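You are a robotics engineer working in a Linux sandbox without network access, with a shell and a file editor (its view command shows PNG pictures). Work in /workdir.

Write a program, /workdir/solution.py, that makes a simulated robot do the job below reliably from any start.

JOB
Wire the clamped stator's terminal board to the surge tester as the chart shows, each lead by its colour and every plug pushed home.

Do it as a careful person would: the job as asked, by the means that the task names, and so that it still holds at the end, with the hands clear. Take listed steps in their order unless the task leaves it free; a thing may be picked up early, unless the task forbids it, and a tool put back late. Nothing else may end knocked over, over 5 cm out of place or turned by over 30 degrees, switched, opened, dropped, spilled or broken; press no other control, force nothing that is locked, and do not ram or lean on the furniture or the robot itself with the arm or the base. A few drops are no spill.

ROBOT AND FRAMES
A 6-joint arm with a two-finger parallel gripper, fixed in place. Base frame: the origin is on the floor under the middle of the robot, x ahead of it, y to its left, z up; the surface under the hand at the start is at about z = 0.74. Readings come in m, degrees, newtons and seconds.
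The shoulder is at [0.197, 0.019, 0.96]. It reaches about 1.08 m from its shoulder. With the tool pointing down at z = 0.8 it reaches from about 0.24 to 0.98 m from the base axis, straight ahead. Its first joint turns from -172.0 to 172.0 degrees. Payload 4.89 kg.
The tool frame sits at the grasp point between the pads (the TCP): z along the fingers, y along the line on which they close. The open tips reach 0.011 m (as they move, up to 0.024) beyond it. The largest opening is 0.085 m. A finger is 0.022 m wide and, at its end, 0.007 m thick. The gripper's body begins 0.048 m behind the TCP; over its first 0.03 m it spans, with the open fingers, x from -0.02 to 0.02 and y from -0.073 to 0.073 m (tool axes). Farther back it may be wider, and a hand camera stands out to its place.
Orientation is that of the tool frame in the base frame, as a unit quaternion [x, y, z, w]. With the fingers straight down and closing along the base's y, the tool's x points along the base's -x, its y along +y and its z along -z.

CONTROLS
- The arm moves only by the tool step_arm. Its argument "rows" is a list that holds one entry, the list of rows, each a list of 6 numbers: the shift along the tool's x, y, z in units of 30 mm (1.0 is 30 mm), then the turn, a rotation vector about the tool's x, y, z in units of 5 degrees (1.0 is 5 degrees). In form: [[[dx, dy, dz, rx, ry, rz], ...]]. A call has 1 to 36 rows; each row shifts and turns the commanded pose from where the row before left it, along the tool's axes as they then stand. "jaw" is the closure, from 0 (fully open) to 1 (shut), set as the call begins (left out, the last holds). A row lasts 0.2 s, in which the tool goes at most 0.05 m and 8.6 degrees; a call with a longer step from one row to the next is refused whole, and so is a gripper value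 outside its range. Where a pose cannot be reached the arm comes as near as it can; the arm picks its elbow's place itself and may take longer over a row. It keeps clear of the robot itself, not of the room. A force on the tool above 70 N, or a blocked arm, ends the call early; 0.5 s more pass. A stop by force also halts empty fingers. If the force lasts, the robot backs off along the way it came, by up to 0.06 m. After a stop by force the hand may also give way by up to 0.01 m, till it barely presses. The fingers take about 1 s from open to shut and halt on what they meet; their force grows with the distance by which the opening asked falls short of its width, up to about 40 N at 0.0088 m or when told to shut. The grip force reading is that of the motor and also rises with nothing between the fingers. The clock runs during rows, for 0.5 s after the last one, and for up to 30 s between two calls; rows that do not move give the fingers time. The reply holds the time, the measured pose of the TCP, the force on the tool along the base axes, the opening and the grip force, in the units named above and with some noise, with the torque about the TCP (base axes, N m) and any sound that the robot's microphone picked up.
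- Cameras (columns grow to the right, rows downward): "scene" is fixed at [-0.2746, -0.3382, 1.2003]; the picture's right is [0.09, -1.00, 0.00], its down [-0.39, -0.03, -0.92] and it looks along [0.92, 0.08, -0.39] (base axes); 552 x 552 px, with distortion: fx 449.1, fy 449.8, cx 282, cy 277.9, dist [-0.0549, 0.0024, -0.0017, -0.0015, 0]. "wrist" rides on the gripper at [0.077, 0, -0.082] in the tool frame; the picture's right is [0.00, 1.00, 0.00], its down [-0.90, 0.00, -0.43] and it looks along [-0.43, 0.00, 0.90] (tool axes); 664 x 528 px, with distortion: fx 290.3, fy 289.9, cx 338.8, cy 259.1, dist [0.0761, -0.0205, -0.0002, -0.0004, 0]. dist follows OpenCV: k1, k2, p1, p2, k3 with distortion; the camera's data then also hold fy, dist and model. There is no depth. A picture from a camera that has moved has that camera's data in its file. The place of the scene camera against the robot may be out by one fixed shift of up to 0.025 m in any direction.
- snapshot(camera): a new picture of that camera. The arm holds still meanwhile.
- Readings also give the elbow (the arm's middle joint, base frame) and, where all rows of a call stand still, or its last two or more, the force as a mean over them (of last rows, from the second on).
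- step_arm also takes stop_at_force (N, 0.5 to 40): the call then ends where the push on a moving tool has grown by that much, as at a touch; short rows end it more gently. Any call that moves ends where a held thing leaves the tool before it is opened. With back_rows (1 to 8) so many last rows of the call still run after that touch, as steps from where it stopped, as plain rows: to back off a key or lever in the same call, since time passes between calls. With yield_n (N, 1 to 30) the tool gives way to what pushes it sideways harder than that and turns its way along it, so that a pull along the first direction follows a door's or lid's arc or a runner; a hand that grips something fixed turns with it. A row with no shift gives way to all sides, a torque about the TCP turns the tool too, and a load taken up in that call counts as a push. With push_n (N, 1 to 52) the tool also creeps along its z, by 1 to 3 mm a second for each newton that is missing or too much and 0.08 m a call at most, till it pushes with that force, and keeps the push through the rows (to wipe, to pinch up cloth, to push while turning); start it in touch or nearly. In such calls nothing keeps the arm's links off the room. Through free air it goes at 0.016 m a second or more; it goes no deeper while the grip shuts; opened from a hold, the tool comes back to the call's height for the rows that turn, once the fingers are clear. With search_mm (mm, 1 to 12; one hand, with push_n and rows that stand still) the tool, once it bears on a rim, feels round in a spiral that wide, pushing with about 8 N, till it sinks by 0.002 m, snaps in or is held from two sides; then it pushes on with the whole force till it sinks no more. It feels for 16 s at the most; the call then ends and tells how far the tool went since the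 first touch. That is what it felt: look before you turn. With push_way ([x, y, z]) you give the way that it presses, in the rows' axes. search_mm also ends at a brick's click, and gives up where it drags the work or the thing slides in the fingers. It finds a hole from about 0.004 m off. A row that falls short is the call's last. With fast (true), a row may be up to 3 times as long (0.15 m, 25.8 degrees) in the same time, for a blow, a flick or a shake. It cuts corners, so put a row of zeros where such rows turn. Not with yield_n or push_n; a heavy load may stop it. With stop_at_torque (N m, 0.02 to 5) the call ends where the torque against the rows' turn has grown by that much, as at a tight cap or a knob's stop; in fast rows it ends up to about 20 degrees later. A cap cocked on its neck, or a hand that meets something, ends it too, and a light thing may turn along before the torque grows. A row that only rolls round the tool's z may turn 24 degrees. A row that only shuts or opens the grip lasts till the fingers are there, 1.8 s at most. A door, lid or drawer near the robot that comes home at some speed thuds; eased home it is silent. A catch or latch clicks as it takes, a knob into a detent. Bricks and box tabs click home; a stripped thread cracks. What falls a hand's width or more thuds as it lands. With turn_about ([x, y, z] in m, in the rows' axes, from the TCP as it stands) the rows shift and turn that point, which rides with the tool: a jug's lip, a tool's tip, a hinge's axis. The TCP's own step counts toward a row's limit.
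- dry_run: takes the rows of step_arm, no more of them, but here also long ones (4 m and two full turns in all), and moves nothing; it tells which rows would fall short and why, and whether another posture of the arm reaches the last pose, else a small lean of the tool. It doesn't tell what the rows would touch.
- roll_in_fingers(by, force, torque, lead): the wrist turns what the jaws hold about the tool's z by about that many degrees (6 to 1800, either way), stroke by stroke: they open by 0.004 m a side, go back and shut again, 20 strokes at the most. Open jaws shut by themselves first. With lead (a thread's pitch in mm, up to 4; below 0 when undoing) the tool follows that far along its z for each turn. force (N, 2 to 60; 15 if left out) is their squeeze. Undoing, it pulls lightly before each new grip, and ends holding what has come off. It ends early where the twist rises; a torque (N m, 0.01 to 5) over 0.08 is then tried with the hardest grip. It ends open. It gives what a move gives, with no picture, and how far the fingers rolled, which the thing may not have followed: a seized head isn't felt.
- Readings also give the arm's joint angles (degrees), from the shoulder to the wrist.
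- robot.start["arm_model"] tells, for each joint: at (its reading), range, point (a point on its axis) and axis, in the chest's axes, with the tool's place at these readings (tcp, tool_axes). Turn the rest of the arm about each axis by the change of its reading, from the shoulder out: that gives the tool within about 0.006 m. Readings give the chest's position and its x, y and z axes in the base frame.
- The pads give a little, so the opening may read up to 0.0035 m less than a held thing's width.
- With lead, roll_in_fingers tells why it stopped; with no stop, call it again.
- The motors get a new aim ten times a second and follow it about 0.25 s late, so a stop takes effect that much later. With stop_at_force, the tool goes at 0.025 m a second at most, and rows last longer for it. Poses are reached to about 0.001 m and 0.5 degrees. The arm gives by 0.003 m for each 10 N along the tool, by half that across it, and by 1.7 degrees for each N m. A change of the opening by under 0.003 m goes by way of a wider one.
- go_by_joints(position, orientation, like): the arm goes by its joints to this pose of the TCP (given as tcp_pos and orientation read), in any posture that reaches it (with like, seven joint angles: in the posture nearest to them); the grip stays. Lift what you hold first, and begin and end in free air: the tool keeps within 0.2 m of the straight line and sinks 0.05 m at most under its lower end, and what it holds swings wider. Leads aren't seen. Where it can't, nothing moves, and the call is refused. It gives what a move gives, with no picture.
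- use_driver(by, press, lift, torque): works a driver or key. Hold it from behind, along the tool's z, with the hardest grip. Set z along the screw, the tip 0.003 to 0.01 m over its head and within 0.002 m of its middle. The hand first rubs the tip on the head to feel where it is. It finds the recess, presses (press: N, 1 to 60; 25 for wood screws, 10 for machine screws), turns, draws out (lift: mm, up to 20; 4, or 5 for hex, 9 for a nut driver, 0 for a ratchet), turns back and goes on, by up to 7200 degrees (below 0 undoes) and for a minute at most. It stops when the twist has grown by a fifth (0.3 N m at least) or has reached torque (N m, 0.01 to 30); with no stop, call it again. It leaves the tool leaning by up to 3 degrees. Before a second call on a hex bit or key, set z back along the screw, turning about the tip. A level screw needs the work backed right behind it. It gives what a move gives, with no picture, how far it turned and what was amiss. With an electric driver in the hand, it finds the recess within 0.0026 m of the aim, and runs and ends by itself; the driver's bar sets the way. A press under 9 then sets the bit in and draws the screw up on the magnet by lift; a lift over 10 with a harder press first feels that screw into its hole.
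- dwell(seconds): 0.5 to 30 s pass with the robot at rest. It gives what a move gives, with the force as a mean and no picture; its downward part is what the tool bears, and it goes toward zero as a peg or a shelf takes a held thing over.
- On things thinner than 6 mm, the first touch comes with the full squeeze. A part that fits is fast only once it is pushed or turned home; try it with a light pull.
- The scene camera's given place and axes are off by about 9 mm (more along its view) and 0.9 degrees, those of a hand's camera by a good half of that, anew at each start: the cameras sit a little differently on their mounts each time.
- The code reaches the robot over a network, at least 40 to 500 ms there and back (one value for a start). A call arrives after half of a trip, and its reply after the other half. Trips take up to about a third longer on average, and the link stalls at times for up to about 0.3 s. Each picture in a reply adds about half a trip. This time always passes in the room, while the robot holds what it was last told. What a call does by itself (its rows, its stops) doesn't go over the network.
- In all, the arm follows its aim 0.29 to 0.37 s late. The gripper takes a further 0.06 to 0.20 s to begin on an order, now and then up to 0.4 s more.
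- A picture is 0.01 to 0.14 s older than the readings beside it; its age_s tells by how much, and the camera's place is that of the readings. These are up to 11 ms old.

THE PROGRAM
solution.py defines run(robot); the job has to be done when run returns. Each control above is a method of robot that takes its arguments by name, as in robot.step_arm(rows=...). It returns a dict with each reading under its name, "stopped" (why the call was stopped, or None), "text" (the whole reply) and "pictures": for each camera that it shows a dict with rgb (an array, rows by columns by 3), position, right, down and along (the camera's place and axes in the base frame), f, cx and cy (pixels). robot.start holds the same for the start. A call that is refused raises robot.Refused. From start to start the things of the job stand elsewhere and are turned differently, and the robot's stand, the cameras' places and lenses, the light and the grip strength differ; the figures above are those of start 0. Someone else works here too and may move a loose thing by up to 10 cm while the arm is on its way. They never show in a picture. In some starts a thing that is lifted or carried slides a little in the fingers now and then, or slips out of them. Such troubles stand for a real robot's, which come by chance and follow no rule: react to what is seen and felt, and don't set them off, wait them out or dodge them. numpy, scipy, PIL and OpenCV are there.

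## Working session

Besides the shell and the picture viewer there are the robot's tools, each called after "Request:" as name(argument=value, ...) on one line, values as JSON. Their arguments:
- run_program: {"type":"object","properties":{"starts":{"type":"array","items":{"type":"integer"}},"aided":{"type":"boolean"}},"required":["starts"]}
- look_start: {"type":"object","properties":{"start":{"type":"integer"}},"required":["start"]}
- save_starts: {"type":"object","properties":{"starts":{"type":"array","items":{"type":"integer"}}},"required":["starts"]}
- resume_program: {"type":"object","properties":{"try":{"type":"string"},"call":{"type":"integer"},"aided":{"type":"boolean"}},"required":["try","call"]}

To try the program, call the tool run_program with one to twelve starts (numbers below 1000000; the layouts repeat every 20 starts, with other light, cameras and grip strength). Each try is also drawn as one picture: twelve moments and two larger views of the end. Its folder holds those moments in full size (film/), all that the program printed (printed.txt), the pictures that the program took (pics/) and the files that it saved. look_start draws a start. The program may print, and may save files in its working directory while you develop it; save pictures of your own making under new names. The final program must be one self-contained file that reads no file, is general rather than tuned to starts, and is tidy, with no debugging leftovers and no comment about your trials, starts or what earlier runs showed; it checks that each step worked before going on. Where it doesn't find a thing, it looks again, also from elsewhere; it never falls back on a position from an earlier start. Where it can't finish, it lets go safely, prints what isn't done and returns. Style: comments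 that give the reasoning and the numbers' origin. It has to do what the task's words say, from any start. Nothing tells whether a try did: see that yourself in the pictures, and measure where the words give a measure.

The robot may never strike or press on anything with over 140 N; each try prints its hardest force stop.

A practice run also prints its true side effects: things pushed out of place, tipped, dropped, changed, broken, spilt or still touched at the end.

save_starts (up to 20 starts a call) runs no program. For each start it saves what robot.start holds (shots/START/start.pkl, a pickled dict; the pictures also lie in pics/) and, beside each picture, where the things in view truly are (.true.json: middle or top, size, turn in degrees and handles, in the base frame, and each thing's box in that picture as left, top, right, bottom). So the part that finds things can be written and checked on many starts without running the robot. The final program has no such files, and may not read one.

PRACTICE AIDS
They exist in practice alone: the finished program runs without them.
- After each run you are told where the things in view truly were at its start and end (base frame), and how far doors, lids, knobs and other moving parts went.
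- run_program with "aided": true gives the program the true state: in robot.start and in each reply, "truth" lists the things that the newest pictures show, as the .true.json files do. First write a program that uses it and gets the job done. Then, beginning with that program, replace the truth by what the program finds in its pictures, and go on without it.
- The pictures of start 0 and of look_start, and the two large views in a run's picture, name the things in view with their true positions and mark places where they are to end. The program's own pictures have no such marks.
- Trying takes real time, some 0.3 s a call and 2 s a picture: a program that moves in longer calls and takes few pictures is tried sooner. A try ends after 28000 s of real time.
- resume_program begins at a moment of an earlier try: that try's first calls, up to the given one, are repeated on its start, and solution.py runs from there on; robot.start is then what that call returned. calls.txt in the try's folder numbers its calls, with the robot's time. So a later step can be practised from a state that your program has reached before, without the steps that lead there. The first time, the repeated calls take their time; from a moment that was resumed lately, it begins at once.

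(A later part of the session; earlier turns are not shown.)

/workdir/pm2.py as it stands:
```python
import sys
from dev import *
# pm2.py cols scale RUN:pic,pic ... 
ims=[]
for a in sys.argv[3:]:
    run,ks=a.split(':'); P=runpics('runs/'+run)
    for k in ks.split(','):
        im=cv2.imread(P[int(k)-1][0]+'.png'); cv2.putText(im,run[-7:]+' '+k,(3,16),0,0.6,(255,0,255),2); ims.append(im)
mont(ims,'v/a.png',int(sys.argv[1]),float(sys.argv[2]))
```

Request:
run_program(starts=[110,111,112,113,114,115,116,117,118,119,120,121], aided=true)

```text
start 110: the program ran to its end; ended at 2551 s after 785 calls; force stops 0; side effects: none; picture: runs/023_start110/film.png
truly, at the start (base frame, m): red test lead middle [0.81, -0.013, 0.743]; red plug middle [0.927, -0.068, 0.747], turned -102.0 degrees; red plug middle [0.918, -0.104, 0.747], turned -102.0 degrees; yellow test lead middle [0.311, -0.316, 0.743]; yellow plug middle [0.44, -0.371, 0.747], turned -121.0 degrees; yellow plug middle [0.42, -0.404, 0.747], turned -121.0 degrees; blue test lead middle [0.603, 0.104, 0.743]; blue plug middle [0.723, 0.032, 0.747], turned -129.0 degrees; blue plug middle [0.699, 0.003, 0.747], turned -129.0 degrees; black test lead middle [0.249, -0.548, 0.743]; black plug middle [0.389, -0.565, 0.747], turned -105.0 degrees; black plug middle [0.379, -0.602, 0.747], turned -105.0 degrees; white test lead middle [0.871, 0.127, 0.743]; white plug middle [0.974, 0.032, 0.747], turned -140.0 degrees; white plug middle [0.945, 0.007, 0.747], turned -140.0 degrees; green test lead middle [0.335, -0.405, 0.743]
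truly, at the end (base frame, m): red test lead middle [0.639, -0.139, 0.824]; red plug middle [0.528, -0.201, 0.793], turned -111.0 degrees; red plug middle [0.623, -0.033, 0.793], turned 102.0 degrees; yellow test lead middle [0.589, -0.2, 0.83]; yellow plug middle [0.497, -0.233, 0.793], turned 39.0 degrees; yellow plug middle [0.592, -0.064, 0.793], turned 2.0 degrees; blue test lead middle [0.492, -0.163, 0.807]; blue plug middle [0.561, -0.095, 0.793], turned 159.0 degrees; blue plug middle [0.466, -0.264, 0.793], turned -62.0 degrees; black test lead middle [0.552, -0.131, 0.812]; black plug middle [0.629, -0.101, 0.793], turned -121.0 degrees; black plug middle [0.492, -0.165, 0.793], turned 109.0 degrees; white test lead middle [0.513, -0.109, 0.794]; white plug middle [0.46, -0.196, 0.793], turned 127.0 degrees; white plug middle [0.598, -0.132, 0.793], turned 112.0 degrees; green test lead middle [0.567, -0.139, 0.829]
Trying again: the plug gave way in the fingers instead of going in
Trying again: the fingers closed to 2.5 mm, not on what they were meant for alone
Trying again: the plug has slid in the fingers

start 111: the program ran to its end; ended at 2509 s after 819 calls; force stops 0; side effects: none; picture: runs/023_start111/film.png
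truly, at the start (base frame, m): red test lead middle [0.713, 0.145, 0.743]; red plug middle [0.833, 0.078, 0.747], turned -129.0 degrees; red plug middle [0.816, 0.048, 0.747], turned -133.0 degrees; yellow test lead middle [0.409, -0.281, 0.743]; yellow plug middle [0.489, -0.398, 0.747], turned -169.0 degrees; yellow plug middle [0.451, -0.406, 0.747], turned -169.0 degrees; blue test lead middle [0.646, 0.091, 0.745]; blue plug middle [0.745, -0.009, 0.747], turned 44.0 degrees; blue plug middle [0.71, -0.027, 0.747], turned 27.0 degrees; black test lead middle [0.393, -0.482, 0.743]; black plug middle [0.498, -0.579, 0.747], turned -153.0 degrees; black plug middle [0.464, -0.596, 0.747], turned -153.0 degrees; white test lead middle [0.931, 0.044, 0.743]; white plug middle [1.048, -0.031, 0.747], turned -127.0 degrees; white plug middle [1.025, -0.062, 0.747], turned -127.0 degrees; green test lead middle [0.388, -0.379, 0.743]
truly, at the end (base frame, m): red test lead middle [0.659, -0.196, 0.809]; red plug middle [0.574, -0.185, 0.748], turned -145.0 degrees; red plug middle [0.781, -0.138, 0.76], turned -41.0 degrees; yellow test lead middle [0.628, -0.233, 0.836]; yellow plug middle [0.532, -0.268, 0.793], turned 45.0 degrees; yellow plug middle [0.627, -0.1, 0.793], turned -1.0 degrees; blue test lead middle [0.513, -0.177, 0.792]; blue plug middle [0.501, -0.299, 0.793], turned -27.0 degrees; blue plug middle [0.596, -0.131, 0.793], turned -94.0 degrees; black test lead middle [0.557, -0.128, 0.807]; black plug middle [0.527, -0.2, 0.794], turned 49.0 degrees; black plug middle [0.664, -0.137, 0.793], turned -64.0 degrees; white test lead middle [0.557, -0.14, 0.793]; white plug middle [0.496, -0.231, 0.793], turned 102.0 degrees; white plug middle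 [0.633, -0.168, 0.793], turned 45.0 degrees; green test lead middle [0.565, -0.157, 0.808]
Trying again: the plug has slid in the fingers
Trying again: the plug has slid in the fingers
Trying again: the hand was stopped on its way: stopped in row 1: the force on the tool changed by as much as was asked; the commanded pose now lies on the row's line, as far along as the tool got
Trying again: the hand was stopped on its way: stopped in row 1: the force on the tool changed by as much as was asked; the commanded pose now lies on the row's line, as far along as the tool got
Trying again: the fingers closed to 0.0 mm, not on what they were meant for alone
Trying again: no loose red plug was seen
Trying again: the red plug lies where the hand cannot get at it
Trying again: no loose red plug was seen
Trying again: the red plug lies where the hand cannot get at it
Trying again: the red plug lies where the hand cannot get at it
Trying again: the red plug lies where the hand cannot get at it
Trying again: the red plug lies where the hand cannot get at it
Trying again: no loose red plug was seen
Not done: socket 4 of the terminal board lacks its red plug
Not done: socket 1 of the tester lacks its red plug

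start 112: the program ran to its end; ended at 1136 s after 353 calls; force stops 0; side effects: none; picture: runs/023_start112/film.png
truly, at the start (base frame, m): red test lead middle [0.716, 0.126, 0.743]; red plug middle [0.831, 0.045, 0.747], turned -133.0 degrees; red plug middle [0.805, 0.017, 0.748], turned -132.0 degrees; yellow test lead middle [0.311, -0.312, 0.745]; yellow plug middle [0.44, -0.368, 0.747], turned -120.0 degrees; yellow plug middle [0.42, -0.4, 0.747], turned -119.0 degrees; blue test lead middle [0.805, -0.01, 0.743]; blue plug middle [0.878, -0.13, 0.747], turned -157.0 degrees; blue plug middle [0.843, -0.145, 0.747], turned -157.0 degrees; black test lead middle [0.167, -0.476, 0.743]; black plug middle [0.307, -0.485, 0.747], turned -102.0 degrees; black plug middle [0.299, -0.523, 0.747], turned -102.0 degrees; white test lead middle [0.846, 0.055, 0.743]; white plug middle [0.953, -0.001, 0.747], turned -97.0 degrees; white plug middle [0.949, -0.039, 0.747], turned -97.0 degrees; green test lead middle [0.322, -0.335, 0.743]
truly, at the end (base frame, m): red test lead middle [0.69, -0.167, 0.827]; red plug middle [0.564, -0.237, 0.793], turned 131.0 degrees; red plug middle [0.658, -0.068, 0.793], turned 97.0 degrees; yellow test lead middle [0.52, -0.175, 0.806]; yellow plug middle [0.532, -0.268, 0.793], turned 20.0 degrees; yellow plug middle [0.627, -0.099, 0.793], turned -1.0 degrees; blue test lead middle [0.624, -0.233, 0.838]; blue plug middle [0.501, -0.299, 0.793], turned 131.0 degrees; blue plug middle [0.596, -0.131, 0.793], turned 97.0 degrees; black test lead middle [0.603, -0.252, 0.848]; black plug middle [0.527, -0.2, 0.793], turned -7.0 degrees; black plug middle [0.664, -0.137, 0.793], turned 0.0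 degrees; white test lead middle [0.553, -0.148, 0.805]; white plug middle [0.497, -0.232, 0.801], turned -103.0 degrees; white plug middle [0.633, -0.168, 0.793], turned 116.0 degrees; green test lead middle [0.552, -0.15, 0.816]

start 113: the program ran to its end; ended at 2289 s after 690 calls; force stops 2, the hardest at 10863 N; side effects: none; picture: runs/023_start113/film.png
truly, at the start (base frame, m): red test lead middle [0.404, 0.484, 0.743]; red plug middle [0.539, 0.522, 0.747], turned -82.0 degrees; red plug middle [0.544, 0.484, 0.747], turned -82.0 degrees; yellow test lead middle [0.357, -0.011, 0.743]; yellow plug middle [0.495, -0.033, 0.747], turned -107.0 degrees; yellow plug middle [0.484, -0.07, 0.747], turned -107.0 degrees; blue test lead middle [0.467, 0.384, 0.743]; blue plug middle [0.598, 0.424, 0.747], turned -75.0 degrees; blue plug middle [0.608, 0.387, 0.747], turned -75.0 degrees; black test lead middle [0.323, -0.286, 0.743]; black plug middle [0.456, -0.242, 0.747], turned -80.0 degrees; black plug middle [0.463, -0.279, 0.747], turned -80.0 degrees; white test lead middle [0.446, 0.574, 0.743]; white plug middle [0.585, 0.595, 0.747], turned -89.0 degrees; white plug middle [0.585, 0.557, 0.747], turned -89.0 degrees; green test lead middle [0.453, -0.09, 0.743]
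truly, at the end (base frame, m): red test lead middle [0.493, 0.264, 0.824]; red plug middle [0.466, 0.131, 0.793], turned -97.0 degrees; red plug middle [0.414, 0.317, 0.793], turned 137.0 degrees; yellow test lead middle [0.389, 0.164, 0.812]; yellow plug middle [0.466, 0.087, 0.793], turned 112.0 degrees; yellow plug middle [0.414, 0.273, 0.793], turned 122.0 degrees; blue test lead middle [0.383, 0.126, 0.796]; blue plug middle [0.414, 0.229, 0.793], turned 148.0 degrees; blue plug middle [0.466, 0.043, 0.793], turned -24.0 degrees; black test lead middle [0.386, 0.2, 0.835]; black plug middle [0.466, 0.273, 0.793], turned 179.0 degrees; black plug middle [0.414, 0.131, 0.793], turned 41.0 degrees; white test lead middle [0.459, 0.232, 0.828]; white plug middle [0.414, 0.088, 0.794], turned 166.0 degrees; white plug middle [0.535, 0.222, 0.764], turned -172.0 degrees; green test lead middle [0.423, 0.184, 0.836]
Trying again: no loose white plug was seen
Trying again: no loose white plug was seen
Trying again: no loose white plug was seen
Trying again: no loose white plug was seen
Not done: socket 3 of the terminal board lacks its white plug
Not done: socket 5 of the tester lacks its white plug

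start 114: the program ran to its end; ended at 2299 s after 690 calls; force stops 0; side effects: none; picture: runs/023_start114/film.png
truly, at the start (base frame, m): red test lead middle [0.351, 0.711, 0.746]; red plug middle [0.491, 0.734, 0.747], turned -86.0 degrees; red plug middle [0.487, 0.692, 0.748], turned -88.0 degrees; yellow test lead middle [0.334, 0.176, 0.743]; yellow plug middle [0.474, 0.177, 0.747], turned -97.0 degrees; yellow plug middle [0.469, 0.139, 0.747], turned -97.0 degrees; blue test lead middle [0.377, 0.66, 0.745]; blue plug middle [0.515, 0.644, 0.747], turned -101.0 degrees; blue plug middle [0.507, 0.611, 0.747], turned -103.0 degrees; black test lead middle [0.353, 0.024, 0.744]; black plug middle [0.48, -0.035, 0.748], turned -124.0 degrees; black plug middle [0.459, -0.068, 0.748], turned -123.0 degrees; white test lead middle [0.407, 0.752, 0.744]; white plug middle [0.507, 0.85, 0.747], turned -55.0 degrees; white plug middle [0.531, 0.821, 0.747], turned -53.0 degrees; green test lead middle [0.391, -0.021, 0.744]
truly, at the end (base frame, m): red test lead middle [0.39, 0.429, 0.799]; red plug middle [0.414, 0.517, 0.793], turned 151.0 degrees; red plug middle [0.466, 0.331, 0.793], turned 36.0 degrees; yellow test lead middle [0.51, 0.372, 0.853]; yellow plug middle [0.414, 0.473, 0.793], turned 123.0 degrees; yellow plug middle [0.466, 0.287, 0.793], turned 81.0 degrees; blue test lead middle [0.5, 0.387, 0.833]; blue plug middle [0.466, 0.243, 0.793], turned 172.0 degrees; blue plug middle [0.414, 0.429, 0.793], turned 128.0 degrees; black test lead middle [0.491, 0.344, 0.861]; black plug middle [0.466, 0.473, 0.793], turned 158.0 degrees; black plug middle [0.414, 0.331, 0.794], turned 45.0 degrees; white test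 lead middle [0.39, 0.367, 0.79]; white plug middle [0.466, 0.429, 0.793], turned 34.0 degrees; white plug middle [0.414, 0.287, 0.793], turned 124.0 degrees; green test lead middle [0.421, 0.367, 0.82]
Trying again: the plug did not go into its socket
Trying again: the fingers closed to 0.1 mm, not on what they were meant for alone
Trying again: the fingers did not get down beside the plug

start 115: the program ran to its end; ended at 1547 s after 437 calls; force stops 0; side effects: none; picture: runs/023_start115/film.png
truly, at the start (base frame, m): red test lead middle [0.903, 0.065, 0.743]; red plug middle [1.022, -0.009, 0.747], turned -130.0 degrees; red plug middle [0.997, -0.038, 0.747], turned -130.0 degrees; yellow test lead middle [0.489, -0.211, 0.743]; yellow plug middle [0.547, -0.34, 0.747], turned -160.0 degrees; yellow plug middle [0.51, -0.347, 0.747], turned -164.0 degrees; blue test lead middle [0.867, -0.02, 0.743]; blue plug middle [0.98, -0.099, 0.747], turned -127.0 degrees; blue plug middle [0.957, -0.129, 0.747], turned -127.0 degrees; black test lead middle [0.233, -0.399, 0.743]; black plug middle [0.37, -0.427, 0.747], turned -110.0 degrees; black plug middle [0.357, -0.463, 0.747], turned -110.0 degrees; white test lead middle [1.005, 0.05, 0.743]; white plug middle [1.121, -0.029, 0.747], turned -132.0 degrees; white plug middle [1.095, -0.058, 0.747], turned -132.0 degrees; green test lead middle [0.473, -0.32, 0.743]
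truly, at the end (base frame, m): red test lead middle [0.671, -0.093, 0.802]; red plug middle [0.764, -0.033, 0.793], turned 102.0 degrees; red plug middle [0.67, -0.201, 0.793], turned 62.0 degrees; yellow test lead middle [0.626, -0.137, 0.81]; yellow plug middle [0.639, -0.233, 0.793], turned 32.0 degrees; yellow plug middle [0.733, -0.064, 0.793], turned -1.0 degrees; blue test lead middle [0.601, -0.156, 0.808]; blue plug middle [0.702, -0.096, 0.793], turned 96.0 degrees; blue plug middle [0.607, -0.264, 0.793], turned -8.0 degrees; black test lead middle [0.707, -0.216, 0.847]; black plug middle [0.633, -0.165, 0.793], turned -11.0 degrees; black plug middle [0.77, -0.102, 0.793], turned -69.0 degrees; white test lead middle [0.66, -0.095, 0.794]; white plug middle [0.602, -0.196, 0.794], turned 123.0 degrees; white plug middle [0.739, -0.132, 0.793], turned 115.0 degrees; green test lead middle [0.658, -0.118, 0.827]
Trying again: the fingers closed to 0.0 mm, not on what they were meant for alone
Trying again: the fingers closed to 6.7 mm, not on what they were meant for alone
Trying again: the fingers closed to 0.0 mm, not on what they were meant for alone

start 116: the program ran to its end; ended at 1331 s after 385 calls; force stops 0; side effects: none; picture: runs/023_start116/film.png
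truly, at the start (base frame, m): red test lead middle [0.688, -0.219, 0.743]; red plug middle [0.807, -0.291, 0.747], turned -129.0 degrees; red plug middle [0.784, -0.321, 0.747], turned -129.0 degrees; yellow test lead middle [0.183, -0.534, 0.743]; yellow plug middle [0.314, -0.582, 0.747], turned -118.0 degrees; yellow plug middle [0.299, -0.615, 0.748], turned -118.0 degrees; blue test lead middle [0.629, -0.264, 0.743]; blue plug middle [0.736, -0.354, 0.747], turned -138.0 degrees; blue plug middle [0.708, -0.38, 0.747], turned -138.0 degrees; black test lead middle [0.278, -0.688, 0.743]; black plug middle [0.332, -0.818, 0.747], turned -165.0 degrees; black plug middle [0.295, -0.828, 0.747], turned -165.0 degrees; white test lead middle [0.699, -0.025, 0.743]; white plug middle [0.809, -0.113, 0.747], turned -136.0 degrees; white plug middle [0.781, -0.139, 0.747], turned -136.0 degrees; green test lead middle [0.257, -0.606, 0.745]
truly, at the end (base frame, m): red test lead middle [0.423, -0.34, 0.834]; red plug middle [0.422, -0.449, 0.793], turned 157.0 degrees; red plug middle [0.517, -0.281, 0.793], turned -6.0 degrees; yellow test lead middle [0.377, -0.365, 0.811]; yellow plug middle [0.391, -0.48, 0.793], turned -7.0 degrees; yellow plug middle [0.486, -0.312, 0.793], turned -25.0 degrees; blue test lead middle [0.481, -0.438, 0.84]; blue plug middle [0.455, -0.343, 0.793], turned 95.0 degrees; blue plug middle [0.36, -0.511, 0.793], turned -1.0 degrees; black test lead middle [0.461, -0.465, 0.836]; black plug middle [0.385, -0.412, 0.793], turned -3.0 degrees; black plug middle [0.523, -0.349, 0.793], turned -20.0 degrees; white test lead middle [0.489, -0.455, 0.846]; white plug middle [0.355, -0.444, 0.793], turned 107.0 degrees; white plug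 middle [0.491, -0.38, 0.793], turned 67.0 degrees; green test lead middle [0.424, -0.377, 0.808]

start 117: the program ran to its end; ended at 1533 s after 524 calls; force stops 0; side effects: none; picture: runs/023_start117/film.png
truly, at the start (base frame, m): red test lead middle [0.658, -0.42, 0.743]; red plug middle [0.68, -0.558, 0.747], turned -178.0 degrees; red plug middle [0.642, -0.559, 0.747], turned -178.0 degrees; yellow test lead middle [0.146, -0.359, 0.743]; yellow plug middle [0.099, -0.493, 0.747], turned 144.0 degrees; yellow plug middle [0.067, -0.471, 0.747], turned 144.0 degrees; blue test lead middle [0.609, -0.316, 0.743]; blue plug middle [0.604, -0.456, 0.747], turned 170.0 degrees; blue plug middle [0.566, -0.45, 0.747], turned 170.0 degrees; black test lead middle [-0.069, -0.452, 0.743]; black plug middle [-0.067, -0.592, 0.747], turned 173.0 degrees; black plug middle [-0.105, -0.588, 0.747], turned 173.0 degrees; white test lead middle [0.768, -0.45, 0.743]; white plug middle [0.788, -0.589, 0.747], turned -179.0 degrees; white plug middle [0.75, -0.589, 0.747], turned -179.0 degrees; green test lead middle [0.038, -0.465, 0.743]
truly, at the end (base frame, m): red test lead middle [0.421, -0.498, 0.835]; red plug middle [0.281, -0.466, 0.793], turned 174.0 degrees; red plug middle [0.467, -0.414, 0.793], turned 51.0 degrees; yellow test lead middle [0.318, -0.39, 0.816]; yellow plug middle [0.423, -0.414, 0.793], turned 113.0 degrees; yellow plug middle [0.237, -0.466, 0.793], turned -13.0 degrees; blue test lead middle [0.285, -0.379, 0.799]; blue plug middle [0.193, -0.466, 0.794], turned 41.0 degrees; blue plug middle [0.379, -0.414, 0.793], turned 55.0 degrees; black test lead middle [0.301, -0.507, 0.843]; black plug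 middle [0.281, -0.414, 0.793], turned -60.0 degrees; black plug middle [0.423, -0.466, 0.794], turned -45.0 degrees; white test lead middle [0.337, -0.386, 0.794]; white plug middle [0.237, -0.414, 0.793], turned 53.0 degrees; white plug middle [0.379, -0.466, 0.793], turned 72.0 degrees; green test lead middle [0.33, -0.405, 0.825]
Trying again: the fingers closed to 0.1 mm, not on what they were meant for alone
Trying again: the plug did not go into its socket

start 118: the program ran to its end; ended at 1991 s after 600 calls; force stops 0; side effects: none; picture: runs/023_start118/film.png
truly, at the start (base frame, m): red test lead middle [0.721, 0.154, 0.744]; red plug middle [0.768, 0.021, 0.747], turned -165.0 degrees; red plug middle [0.712, 0.013, 0.748], turned -178.0 degrees; yellow test lead middle [0.344, -0.256, 0.754]; yellow plug middle [0.418, -0.368, 0.747], turned 36.0 degrees; yellow plug middle [0.387, -0.389, 0.747], turned 19.0 degrees; blue test lead middle [0.697, 0.058, 0.743]; blue plug middle [0.772, -0.06, 0.747], turned -157.0 degrees; blue plug middle [0.737, -0.075, 0.747], turned -157.0 degrees; black test lead middle [0.184, -0.436, 0.743]; black plug middle [0.276, -0.542, 0.747], turned -147.0 degrees; black plug middle [0.244, -0.563, 0.747], turned -147.0 degrees; white test lead middle [0.777, 0.179, 0.744]; white plug middle [0.887, 0.097, 0.747], turned -136.0 degrees; white plug middle [0.866, 0.068, 0.747], turned -138.0 degrees; green test lead middle [0.235, -0.29, 0.743]
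truly, at the end (base frame, m): red test lead middle [0.532, -0.09, 0.802]; red plug middle [0.493, -0.237, 0.793], turned 129.0 degrees; red plug middle [0.588, -0.068, 0.793], turned 105.0 degrees; yellow test lead middle [0.49, -0.212, 0.822]; yellow plug middle [0.557, -0.1, 0.793], turned -173.0 degrees; yellow plug middle [0.462, -0.268, 0.793], turned -124.0 degrees; blue test lead middle [0.55, -0.224, 0.822]; blue plug middle [0.431, -0.299, 0.793], turned 126.0 degrees; blue plug middle [0.525, -0.131, 0.793], turned 95.0 degrees; black test lead middle [0.534, -0.252, 0.845]; black plug middle [0.456, -0.2, 0.793], turned -4.0 degrees; black plug middle [0.593, -0.136, 0.793], turned -4.0 degrees; white test lead middle [0.498, -0.123, 0.807]; white plug middle [0.425, -0.231, 0.793], turned 39.0 degrees; white plug middle [0.562, -0.168, 0.793], turned 149.0 degrees; green test lead middle [0.483, -0.14, 0.831]
Trying again: the hand was stopped on its way: stopped in row 12: the force on the tool changed by as much as was asked; the commanded pose now lies on the row's line, as far along as the tool got
Trying again: the hand was stopped on its way: stopped in row 18: the force on the tool changed by as much as was asked; the commanded pose now lies on the row's line, as far along as the tool got
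Trying again: the hand was stopped on its way: stopped in row 17: the force on the tool changed by as much as was asked; the commanded pose now lies on the row's line, as far along as the tool got
Trying again: the hand was stopped on its way: stopped in row 15: the force on the tool changed by as much as was asked; the commanded pose now lies on the row's line, as far along as the tool got
Trying again: the plug has slid in the fingers

start 119: the program ran to its end; ended at 1750 s after 583 calls; force stops 0; side effects: none; picture: runs/023_start119/film.png
truly, at the start (base frame, m): red test lead middle [0.975, -0.016, 0.743]; red plug middle [1.048, -0.136, 0.747], turned -156.0 degrees; red plug middle [1.013, -0.151, 0.747], turned -156.0 degrees; yellow test lead middle [0.513, -0.332, 0.743]; yellow plug middle [0.593, -0.449, 0.747], turned -172.0 degrees; yellow plug middle [0.555, -0.454, 0.747], turned -172.0 degrees; blue test lead middle [0.71, 0.074, 0.743]; blue plug middle [0.839, 0.02, 0.747], turned -121.0 degrees; blue plug middle [0.819, -0.013, 0.747], turned -121.0 degrees; black test lead middle [0.287, -0.342, 0.743]; black plug middle [0.384, -0.443, 0.747], turned -144.0 degrees; black plug middle [0.353, -0.466, 0.747], turned -144.0 degrees; white test lead middle [1.055, 0.14, 0.743]; white plug middle [1.104, 0.009, 0.747], turned -167.0 degrees; white plug middle [1.066, 0.0, 0.747], turned -167.0 degrees; green test lead middle [0.408, -0.431, 0.743]
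truly, at the end (base frame, m): red test lead middle [0.755, -0.166, 0.837]; red plug middle [0.634, -0.237, 0.793], turned -118.0 degrees; red plug middle [0.729, -0.069, 0.793], turned 99.0 degrees; yellow test lead middle [0.706, -0.231, 0.833]; yellow plug middle [0.603, -0.268, 0.793], turned 44.0 degrees; yellow plug middle [0.698, -0.1, 0.793], turned 15.0 degrees; blue test lead middle [0.584, -0.198, 0.822]; blue plug middle [0.572, -0.299, 0.793], turned -112.0 degrees; blue plug middle [0.667, -0.131, 0.793], turned -127.0 degrees; black test lead middle [0.674, -0.25, 0.849]; black plug middle [0.598, -0.2, 0.793], turned -8.0 degrees; black plug middle [0.735, -0.137, 0.794], turned -115.0 degrees; white test lead middle [0.616, -0.142, 0.799]; white plug middle [0.567, -0.23, 0.802], turned 129.0 degrees; white plug middle [0.703, -0.168, 0.793], turned 123.0 degrees; green test lead middle [0.634, -0.174, 0.803]
Trying again: the fingers closed to 2.5 mm, not on what they were meant for alone
Trying again: the fingers closed to 7.1 mm, not on what they were meant for alone
Trying again: the fingers closed to 12.5 mm, not on what they were meant for alone

start 120: the program ran to its end; ended at 2151 s after 649 calls; force stops 0; side effects: none; picture: runs/023_start120/film.png
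truly, at the start (base frame, m): red test lead middle [0.843, -0.057, 0.743]; red plug middle [0.945, -0.153, 0.747], turned -141.0 degrees; red plug middle [0.915, -0.177, 0.747], turned -141.0 degrees; yellow test lead middle [0.428, -0.403, 0.743]; yellow plug middle [0.48, -0.531, 0.747], turned -155.0 degrees; blue test lead middle [0.74, 0.011, 0.743]; blue plug middle [0.798, -0.117, 0.747], turned -164.0 degrees; blue plug middle [0.761, -0.128, 0.747], turned -164.0 degrees; black test lead middle [0.409, -0.512, 0.745]; black plug middle [0.493, -0.624, 0.747], turned -154.0 degrees; black plug middle [0.458, -0.641, 0.747], turned -154.0 degrees; white test lead middle [0.833, 0.153, 0.743]; white plug middle [0.9, 0.03, 0.747], turned -159.0 degrees; white plug middle [0.864, 0.016, 0.747], turned -159.0 degrees; green test lead middle [0.258, -0.487, 0.743]; green plug middle [0.394, -0.523, 0.747], turned -113.0 degrees
truly, at the end (base frame, m): red test lead middle [0.678, -0.231, 0.822]; red plug middle [0.564, -0.308, 0.793], turned -141.0 degrees; red plug middle [0.658, -0.139, 0.793], turned 94.0 degrees; yellow test lead middle [0.549, -0.225, 0.805]; yellow plug middle [0.627, -0.17, 0.793], turned 68.0 degrees; yellow plug middle [0.533, -0.339, 0.793], turned 65.0 degrees; blue test lead middle [0.624, -0.312, 0.834]; blue plug middle [0.501, -0.37, 0.793], turned 125.0 degrees; blue plug middle [0.596, -0.202, 0.793], turned 94.0 degrees; black test lead middle [0.58, -0.189, 0.8]; black plug middle [0.527, -0.271, 0.793], turned -13.0 degrees; black plug middle [0.664, -0.207, 0.793], turned 15.0 degrees; white test lead middle [0.544, -0.211, 0.801]; white plug middle [0.495, -0.302, 0.793], turned 131.0 degrees; white plug middle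 [0.633, -0.238, 0.793], turned 118.0 degrees; green test lead middle [0.607, -0.237, 0.815]
Trying again: the plug slipped out of the fingers
Trying again: the plug has slid in the fingers
Trying again: the plug has slid in the fingers
Trying again: the plug has slid in the fingers
Trying again: no loose green plug was seen
Trying again: no loose green plug was seen
Trying again: no loose green plug was seen
Trying again: no loose green plug was seen
Not done: socket 1 of the terminal board lacks its green plug
Not done: socket 6 of the tester lacks its green plug

start 121: the program ran to its end; ended at 3355 s after 929 calls; force stops 0; side effects: none; picture: runs/023_start121/film.png
truly, at the start (base frame, m): red test lead middle [0.848, 0.123, 0.743]; red plug middle [0.965, 0.046, 0.747], turned -131.0 degrees; red plug middle [0.94, 0.017, 0.747], turned -131.0 degrees; yellow test lead middle [0.477, -0.312, 0.743]; yellow plug middle [0.595, -0.388, 0.747], turned -131.0 degrees; yellow plug middle [0.57, -0.417, 0.747], turned -131.0 degrees; blue test lead middle [0.874, 0.012, 0.743]; blue plug middle [0.992, -0.064, 0.747], turned -131.0 degrees; blue plug middle [0.967, -0.093, 0.747], turned -131.0 degrees; black test lead middle [0.389, -0.41, 0.746]; black plug middle [0.446, -0.537, 0.748], turned 19.0 degrees; black plug middle [0.398, -0.547, 0.748], turned 2.0 degrees; white test lead middle [1.034, 0.107, 0.743]; white plug middle [1.117, -0.006, 0.747], turned -152.0 degrees; white plug middle [1.083, -0.024, 0.747], turned -152.0 degrees; green test lead middle [0.372, -0.436, 0.747]
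truly, at the end (base frame, m): red test lead middle [0.674, -0.168, 0.81]; red plug middle [0.67, -0.202, 0.794], turned 126.0 degrees; red plug middle [0.764, -0.033, 0.794], turned 102.0 degrees; yellow test lead middle [0.731, -0.202, 0.824]; yellow plug middle [0.639, -0.232, 0.793], turned 38.0 degrees; yellow plug middle [0.733, -0.064, 0.793], turned -4.0 degrees; blue test lead middle [0.624, -0.145, 0.794]; blue plug middle [0.607, -0.264, 0.793], turned 120.0 degrees; blue plug middle [0.702, -0.096, 0.793], turned -15.0 degrees; black test lead middle [0.665, -0.079, 0.838]; black plug middle [0.633, -0.165, 0.793], turned 172.0 degrees; black plug middle [0.77, -0.101, 0.793], turned -68.0 degrees; white test lead middle [0.66, -0.112, 0.802]; white plug middle [0.602, -0.196, 0.793], turned -127.0 degrees; white plug middle [0.739, -0.132, 0.794], turned -175.0 degrees; green test lead middle [0.657, -0.118, 0.803]
Trying again: the fingers closed to 7.2 mm, not on what they were meant for alone
Trying again: the hand was stopped on its way: stopped in row 20: the force on the tool changed by as much as was asked; the commanded pose now lies on the row's line, as far along as the tool got
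Trying again: the plug gave way in the fingers instead of going in
Trying again: the fingers closed to 7.3 mm, not on what they were meant for alone
Trying again: the plug gave way in the fingers instead of going in
Trying again: the hand was stopped on its way: out of reach
Trying again: the plug has slid in the fingers
```

```bash
cd /workdir; cat nt.sh; for s in 110 111 112 113 114 115 116 117 118 119 120 121; do echo "== $s"; grep -E 'INJECT|doubted|press |inject trouble|hardest' runs/023_start$s/notes.txt | cut -c1-150; done
```

```text
#!/bin/bash
# nt.sh RUN [from to]: notes without noise
grep -v -E "~  \['stops so far[^']*'\]$|~  \['heard: snap'\]" runs/$1/notes.txt | sed -E "s/'stops so far[^']*'//; s/stopped in row ([0-9]+): the force on the tool changed by as much a/force row \1/; s/  +/ /g; s/([0-9]\.[0-9]{3})[0-9]/\1/g" | awk -v a=${2:-0} -v b=${3:-99999} '{n=substr($1,2)+0; if(n>=a&&n<=b)print}' | cut -c1-170
== 110
[81 p27 t361.4] doubted [] []
[473 p104 t1639.9] doubted [3, 4] [3, 4]
[478 p104 t1656.3] press 3 0.015 -70.0 1
[492 p104 t1689.5] press 4 0.0148 0.0 1
[515 p110 t1744.4] doubted [] []
[518 p110 t1757.9] inject trouble the fingers did not get down beside the plug
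[526 p110 t1782.7] INJECT 11 False False 0.0149
[537 p110 t1815.1] INJECT 0 True True 0.0149
[540 p110 t1821.0] INJECTED
[555 p116 t1858.7] doubted [0, 4, 11] [0, 4, 11]
[560 p116 t1875.2] press 0 0.0147 -90.0 1
[572 p116 t1902.5] press 4 0.0148 -80.0 1
[586 p116 t1939.2] press 11 0.0146 90.0 1
[609 p122 t1992.3] doubted [0] [0]
[614 p122 t2009.4] press 0 0.0148 -90.0 1
[636 p128 t2063.3] doubted [4] [4]
[641 p128 t2077.7] press 4 0.0149 80.0 1
[663 p134 t2129.0] doubted [0] [0]
[668 p134 t2144.5] press 0 0.0001 10.0 1
[723 p149 t2361.4] doubted [] []
[784 p164 t2548.4] doubted [] []
== 111
[425 p82 t1342.1] doubted [] []
[431 p82 t1360.7] INJECT 10 False False 0.0148
[442 p82 t1395.5] INJECT 9 False False 0.0148
[453 p82 t1427.9] INJECT 3 True True 0.0147
[457 p82 t1435.0] INJECTED
[471 p88 t1464.6] doubted [3, 9] [3, 9]
[476 p88 t1482.2] press 3 0.0001 -40.0 -1
[485 p88 t1509.2] press 9 0.0149 -70.0 -1
[575 p105 t1783.6] doubted [9] [9]
[580 p105 t1799.9] press 9 0.0029 -30.0 -1
[596 p111 t1833.3] doubted [10] [10]
[601 p111 t1849.2] press 10 0.0147 -60.0 -1
[651 p127 t2042.9] doubted [] []
[818 p191 t2506.4] doubted [] []
== 112
[293 p61 t973.5] doubted [] []
[299 p61 t993.2] INJECT 10 False False 0.015
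[310 p61 t1029.3] INJECT 4 False False 0.0148
[314 p61 t1040.0] INJECTED
[326 p67 t1066.3] doubted [4] [4]
[331 p67 t1084.6] press 4 0.0147 0.0 -1
[352 p73 t1132.3] doubted [] []
== 113
[330 p71 t1090.2] doubted [] []
[336 p71 t1115.2] INJECT 4 False False 0.0149
[346 p71 t1140.4] INJECT 0 False False 0.0149
[358 p71 t1178.4] INJECT 11 True True 0.0148
[362 p71 t1187.6] INJECTED
[374 p77 t1214.7] doubted [0, 4, 11] [0, 4, 11]
[379 p77 t1233.1] press 0 0.0148 10.0 -1
[392 p77 t1265.0] press 4 0.0152 0.0 -1
[405 p77 t1303.3] press 11 0.0 50.0 -1
[454 p93 t1494.8] doubted [] []
[517 p109 t1682.1] doubted [10] [10]
[524 p109 t1709.9] press 10 0.0075 80.0 -1
[576 p125 t1913.0] doubted [] []
[689 p175 t2286.0] doubted [] []
== 114
[379 p70 t1312.6] doubted [] []
[636 p126 t2172.2] doubted [] []
[642 p126 t2191.9] INJECT 10 False False 0.0147
[650 p126 t2211.8] inject trouble the fingers did not get down beside the plug
[652 p126 t2219.0] INJECTED
[664 p132 t2239.6] doubted [10] [10]
[669 p132 t2256.6] press 10 0.0148 0.0 -1
[689 p138 t2295.3] doubted [] []
== 115
[375 p77 t1361.3] doubted [] []
[381 p77 t1383.0] INJECT 10 False False 0.0147
[391 p77 t1418.7] INJECT 8 False False 0.0145
[395 p77 t1429.2] INJECTED
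[409 p83 t1462.8] doubted [8] [8]
[414 p83 t1485.0] press 8 0.0147 80.0 -1
[436 p89 t1542.8] doubted [] []
== 116
[314 p68 t1146.2] doubted [] []
[320 p68 t1166.0] INJECT 10 False False 0.0147
[330 p68 t1192.1] INJECT 1 False False 0.0149
[334 p68 t1203.3] INJECTED
[346 p74 t1230.2] doubted [1, 10] [1, 10]
[351 p74 t1246.9] press 1 0.0145 10.0 -1
[364 p74 t1280.6] press 10 0.0147 0.0 -1
[384 p80 t1327.4] doubted [] []
== 117
[416 p86 t1284.3] doubted [10] [10]
[421 p86 t1301.7] press 10 0.0149 0.0 -1
[439 p92 t1336.3] doubted [] []
[445 p92 t1356.0] INJECT 10 False False 0.0151
[456 p92 t1388.7] INJECT 5 False False 0.0148
[460 p92 t1399.1] INJECTED
[472 p98 t1419.4] doubted [5] [5]
[477 p98 t1434.0] press 5 0.0148 70.0 -1
[498 p104 t1474.4] doubted [10] [10]
[503 p104 t1491.8] press 10 0.0144 0.0 -1
[523 p110 t1530.3] doubted [] []
== 118
[514 p102 t1766.6] doubted [] []
[520 p102 t1785.1] INJECT 10 False False 0.0148
[531 p102 t1820.3] INJECT 3 False False 0.0153
[535 p102 t1835.7] INJECTED
[547 p108 t1860.1] doubted [3] [3]
[552 p108 t1878.0] press 3 0.0147 -50.0 -1
[573 p114 t1926.3] doubted [10] [10]
[578 p114 t1942.1] press 10 0.0148 10.0 -1
[599 p120 t1988.0] doubted [] []
== 119
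[403 p80 t1207.5] doubted [] []
[409 p80 t1227.4] INJECT 10 False False 0.0147
[419 p80 t1253.7] INJECT 3 False False 0.0149
[431 p80 t1290.0] INJECT 5 True True 0.015
[435 p80 t1298.6] INJECTED
[451 p86 t1336.0] doubted [3, 5] [3, 5]
[456 p86 t1352.9] press 3 0.0147 -30.0 -1
[471 p86 t1393.5] press 5 0.0029 70.0 -1
[518 p101 t1579.4] doubted [] []
[582 p116 t1746.5] doubted [] []
== 120
[121 p29 t390.5] doubted [] []
[461 p97 t1629.9] doubted [] []
[467 p97 t1650.0] INJECT 10 False False 0.0146
[478 p97 t1686.9] INJECT 0 False True 0.0148
[482 p97 t1699.0] INJECTED
[494 p103 t1726.0] doubted [0] [0]
[499 p103 t1745.8] press 0 0.0 10.0 -1
[546 p119 t1889.4] doubted [10] [10]
[551 p119 t1906.5] press 10 0.0147 40.0 -1
[648 p161 t2147.2] doubted [] []
== 121
[81 p27 t370.8] doubted [] []
[276 p69 t1101.7] doubted [] []
[544 p120 t2089.7] doubted [] []
[696 p147 t2595.7] doubted [] []
[857 p179 t3165.7] doubted [] []
[863 p179 t3186.2] INJECT 7 False False 0.0149
[873 p179 t3212.0] INJECT 1 False False 0.0149
[877 p179 t3223.3] INJECTED
[889 p185 t3251.5] doubted [1, 7] [1, 7]
[894 p185 t3270.4] press 1 0.015 -10.0 -1
[907 p185 t3301.9] press 7 0.0146 -10.0 -1
[928 p191 t3351.8] doubted [] []
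```

```bash
cd /workdir && ./nt.sh 023_start113 405 600 | grep -v 'home?' | head -90; cat lg.py
```

```text
[405 p77 t1303.3] press 11 0.0 50.0 -1
[429 p87 t1367.2] == green green haul 0 0
[429 p87 t1367.2] haul green -1 [0.005 0.27 0.022] -0.0
[434 p87 t1388.4] grip 0.015 [-0.2 -0.63 -0.06]
[435 p87 t1391.4] ~ ['heard: pop']
[454 p93 t1494.8] doubted [] []
[456 p94 t1498.7] seen gre 1.00 3.2, gre 1.00 4.7, []
[458 p95 t1502.7] == green 0 connect 2 1
[458 p95 t1502.7] == green 0 connect 2 1
[458 p95 t1502.7] plan -1 30.0 -20.0 [0.066 0.439 0.007]
[460 p96 t1508.5] near 1.0 [-0.974 0.312 0.306] 0.020
[463 p96 t1515.5] grip 0.014 [-0.08 0.4 0.27]
[467 p98 t1540.5] held [0.004 0. 0.037] [0.502 0. 0.864] -1.145 -0.4 0.1
[470 p98 t1550.4] ~ stopped in row 10: the force on the tool changed by as much []
[470 p98 t1550.4] in [0. 0. 0.] [-1.007 0.143 6.248] [-3.28 -0.55 4.91]
[471 p98 t1553.5] home [-0.8 0.2 -0.851] [ 0.67 -0.78 16.54] 1
[473 p98 t1556.4] flat 0.0 [1.65 1.85 1.22]
[479 p99 t1572.6] seen gre 0.85 0.7, []
[481 p100 t1579.7] == green 11 connect 1 0
[481 p100 t1579.7] plan 1 40.0 -90.0 [0.067 0.225 0.007]
[485 p101 t1597.4] near 1.0 [-0.139 0.583 0.369] 0.006
[487 p101 t1602.6] ~ force row 7 []
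[488 p101 t1604.0] grip 0.015 [-1.05 -0.66 3.61]
[492 p103 t1613.8] held [0.005 0. 0.037] [0.639 0. 0.768] 4.010 2.5 1.5
[495 p103 t1623.2] ~ force row 9 []
[495 p103 t1623.2] in [ 0. -0. 0.] [ 0.300 -0.469 5.347] [ 1.7 -0.2 -1.1]
[496 p103 t1626.0] home [ 0.7 0.6 -0.852] [-0.07 -2.58 16.24] 1
[498 p103 t1628.9] flat 0.1 [ 3.13 -2.72 -3.01]
[517 p109 t1682.1] doubted [10] [10]
[523 p109 t1708.5] ~ force row 6 []
[524 p109 t1709.9] press 10 0.007 80.0 -1
[550 p119 t1789.1] == white white haul 0 0
[550 p119 t1789.1] haul white -1 [0.005 0.27 0.022] -0.0
[555 p119 t1809.8] grip 0.014 [-0.31 -1.57 1.01]
[556 p119 t1812.8] ~ ['heard: pop']
[557 p119 t1828.7] ~ stopped in row 10: the force on the tool changed by as much []
[558 p119 t1859.6] ~ stopped in row 34: the force on the tool passed its limit at ['the forearm leant on something, up to 120 N', 'heard: thud']
[559 p119 t1860.4] ~ stopped in row 1: the force on the tool passed its limit at []
[562 p119 t1882.0] ~ ['out of reach, approached as far as the arm can: row 18 (row 18: the ar']
[563 p119 t1883.3] ~ ['out of reach, approached as far as the arm can: row 2 (row 2: the arm ']
[576 p125 t1913.0] doubted [] []
[598 p136 t1981.3] == white white haul 0 1
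[598 p136 t1981.3] trouble no loose white plug was seen
from dev import *
run,a,b_=sys.argv[1],int(sys.argv[2]),int(sys.argv[3])
M,b=runsurvey('runs/'+run)
for l in open('runs/'+run+'/log.jsonl'):
    r=json.loads(l)
    if a<=r['call']<=b_:
        if r['name']=='snapshot': print(r['call'],'pic',r['pic']); continue
        R=Rot.from_quat(r['orientation']).as_matrix()
        print(r['call'],r['time_s'],r.get('nrows'),np.round(b.local(r['tcp_pos']),3),'z',np.round(b.frame@R[:,2],2),'F',np.round(b.frame@r['wrist_force'],1),'w',r['width'],{k:round(v,2) if isinstance(v,float) else v for k,v in r['kw'].items()},(r['stopped'] or '')[:40],r.get('heard',''))
```

```bash
cd /workdir && python3 lg.py 023_start113 550 565; python3 - <<'E'
import json
for l in open('/workdir/runs/023_start113/log.jsonl'):
    r=json.loads(l)
    if 556<=r['call']<=563: print(r['call'],r['stopped'],r.get('extra'),r['joint angles'],r['elbow'])
E
```

```text
550 pic 119
551 1799.4 28 [-0.023  0.049  0.185] z [ 0.5  -0.   -0.87] F [-0.1 -0.9  0.4] w 0.0236 {'jaw': 0.72}  
552 1802.5 4 [-0.024  0.05   0.136] z [ 0.5  -0.   -0.87] F [-0.3 -0.6  0.6] w 0.0236 {'stop_at_force': 5, 'jaw': 0.72}  
553 1806.1 6 [0.004 0.048 0.087] z [ 0.5   0.   -0.86] F [-1.3  1.1  2.5] w 0.024 {'stop_at_force': 7}  
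554 1808.4 7 [0.013 0.05  0.075] z [ 0.5   0.   -0.86] F [-0.3  0.6  1.2] w 0.0233 {'stop_at_force': 7}  
555 1809.8 1 [0.013 0.049 0.074] z [ 0.5  -0.   -0.86] F [-0.2 -3.3  1.5] w 0.0149 {'jaw': 1.0}  
556 1812.8 11 [0.013 0.049 0.104] z [ 0.5   0.   -0.86] F [ 0.1 -0.2 -0.7] w 0.0149 {}  pop
557 1828.7 24 [-0.029  0.046  0.467] z [ 0.72 -0.   -0.7 ] F [-1.  -2.8 -7.5] w 0.0149 {'stop_at_force': 12} stopped in row 10: the force on the tool 
558 1859.6 34 [-0.748  0.375 -0.135] z [ 0.91  0.13 -0.38] F [-36.8 -30.9 -31.4] w 0.0 {'stop_at_force': 12} stopped in row 34: the force on the tool thud
559 1860.4 1 [-0.216  0.503 -0.012] z [ 0.42 -0.53 -0.74] F [-26.4   5.1  -8.8] w 0.0 {'jaw': 0.72} stopped in row 1: the force on the tool  
560 1861.4 1 [-0.213  0.521  0.014] z [ 0.41 -0.52 -0.75] F [ 0.1 -0.3 -0.7] w 0.0 {'stop_at_force': 5}  
561 1862.8 2 [-0.214  0.521  0.014] z [ 0.41 -0.52 -0.75] F [-0.7 -0.  -0.5] w 0.0 {'stop_at_force': 4}  
562 1882.0 19 [-0.158  0.104  0.18 ] z [ 0.73  0.15 -0.67] F [0.4 0.1 0.4] w 0.0 {'stop_at_force': 5, 'jaw': 0.0}  
563 1883.3 8 [-0.153  0.108  0.25 ] z [ 0.73  0.15 -0.67] F [ 0.4 -0.2  0.1] w 0.0 {}  
564 1889.2 None [-0.121  0.05   0.4  ] z [ 0.63  0.22 -0.75] F [-0.1  0.1  0.1] w 0.0 {'position': [0.3187840268275567, 0.2310090305617333, 1.139997416115624], 'orientation': [0.9213034345765908, 0.15595765865114336, 0.35120185344475274, -0.05945122607988299], 'like': [18.869053624766767, -21.75264908533922, 0.0, 107.00230814882457, -53.01706228852754, -89.7691674509509, -0.25877554376964307]}  
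565 1891.9 9 [-0.121  0.051  0.186] z [ 0.63  0.23 -0.74] F [-0.6  0.6 -0.1] w 0.0 {'jaw': 0.0}  
556 None ['heard: pop'] [18.1, 17.5, 0.0, 114.9, -18.8, -99.0, -163.9] [0.1764, 0.0468, 1.3652]
557 stopped in row 10: the force on the tool changed by as much as was asked; the commanded pose now lies on the row's line, as far along as the tool got ["stopped in row 10: the force on the tool changed by as much as was asked; the commanded pose now lies on the row's line, as far along as the tool got"] [24.3, -7.9, 0.0, 88.6, -56.3, -107.3, -153.8] [0.005, -0.0198, 1.3817]
558 stopped in row 34: the force on the tool passed its limit at 10863 N (the readings are from after the stop); the commanded pose is now the measured one ['the forearm leant on something, up to 120 N', 'heard: thud', 'stops so far: 1, the hardest at 10863 N', 'stopped in row 34: the force on the tool passed its limit at 10863 N (the readings are from after the stop); the commanded pose is now the measured one'] [128.3, 79.1, 0.0, 52.5, 81.7, 142.6, 55.8] [-0.2009, 0.3261, 1.0415]
559 stopped in row 1: the force on the tool passed its limit at 387 N (the readings are from after the stop); the commanded pose is now the measured one ['stops so far: 2, the hardest at 10863 N', 'stopped in row 1: the force on the tool passed its limit at 387 N (the readings are from after the stop); the commanded pose is now the measured one'] [76.1, 62.8, 0.0, 57.6, 91.3, 122.1, 50.8] [0.1462, 0.3666, 1.155]
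560 None ['stops so far: 2, the hardest at 10863 N'] [75.9, 63.1, 0.0, 52.3, 86.8, 121.4, 54.5] [0.1423, 0.3696, 1.1535]
561 None ['stops so far: 2, the hardest at 10863 N'] [75.9, 63.1, 0.0, 52.3, 86.8, 121.4, 54.5] [0.1423, 0.3696, 1.1535]
562 None ["out of reach, approached as far as the arm can: row 18 (row 18: the arm would meet the robot's body; short by 0.013 m and 4.0 degrees)", 'stops so far: 2, the hardest at 10863 N'] [47.8, 1.3, 0.0, 159.0, 202.0, 116.2, -141.8] [0.061, 0.0134, 1.384]
563 None ["out of reach, approached as far as the arm can: row 2 (row 2: the arm would meet the robot's body; short by 0.005 m and 0.0 degrees)", 'stops so far: 2, the hardest at 10863 N'] [47.5, -17.2, 0.0, 153.1, 177.9, 116.2, -142.2] [-0.0288, -0.0874, 1.3642]
```

```bash
cd /workdir && ls runs/023_start113/film; sed -n 555,566p runs/023_start113/calls.txt; python3 pm2.py 4 0.72 023_start113:104,106,107,109,110,119,120,123
```

```text
00_0s.png
01_54s.png
02_157s.png
03_241s.png
04_361s.png
05_516s.png
06_738s.png
07_1035s.png
08_1425s.png
09_1669s.png
10_1959s.png
11_2289s.png
555 1809.8 s step_arm
556 1812.8 s step_arm
557 1828.7 s step_arm
558 1859.6 s step_arm
559 1860.4 s step_arm
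560 1861.4 s step_arm
561 1862.8 s step_arm
562 1882.0 s step_arm
563 1883.3 s step_arm
564 1889.2 s go_by_joints
565 1891.9 s step_arm
566 1892.0 s snapshot
```

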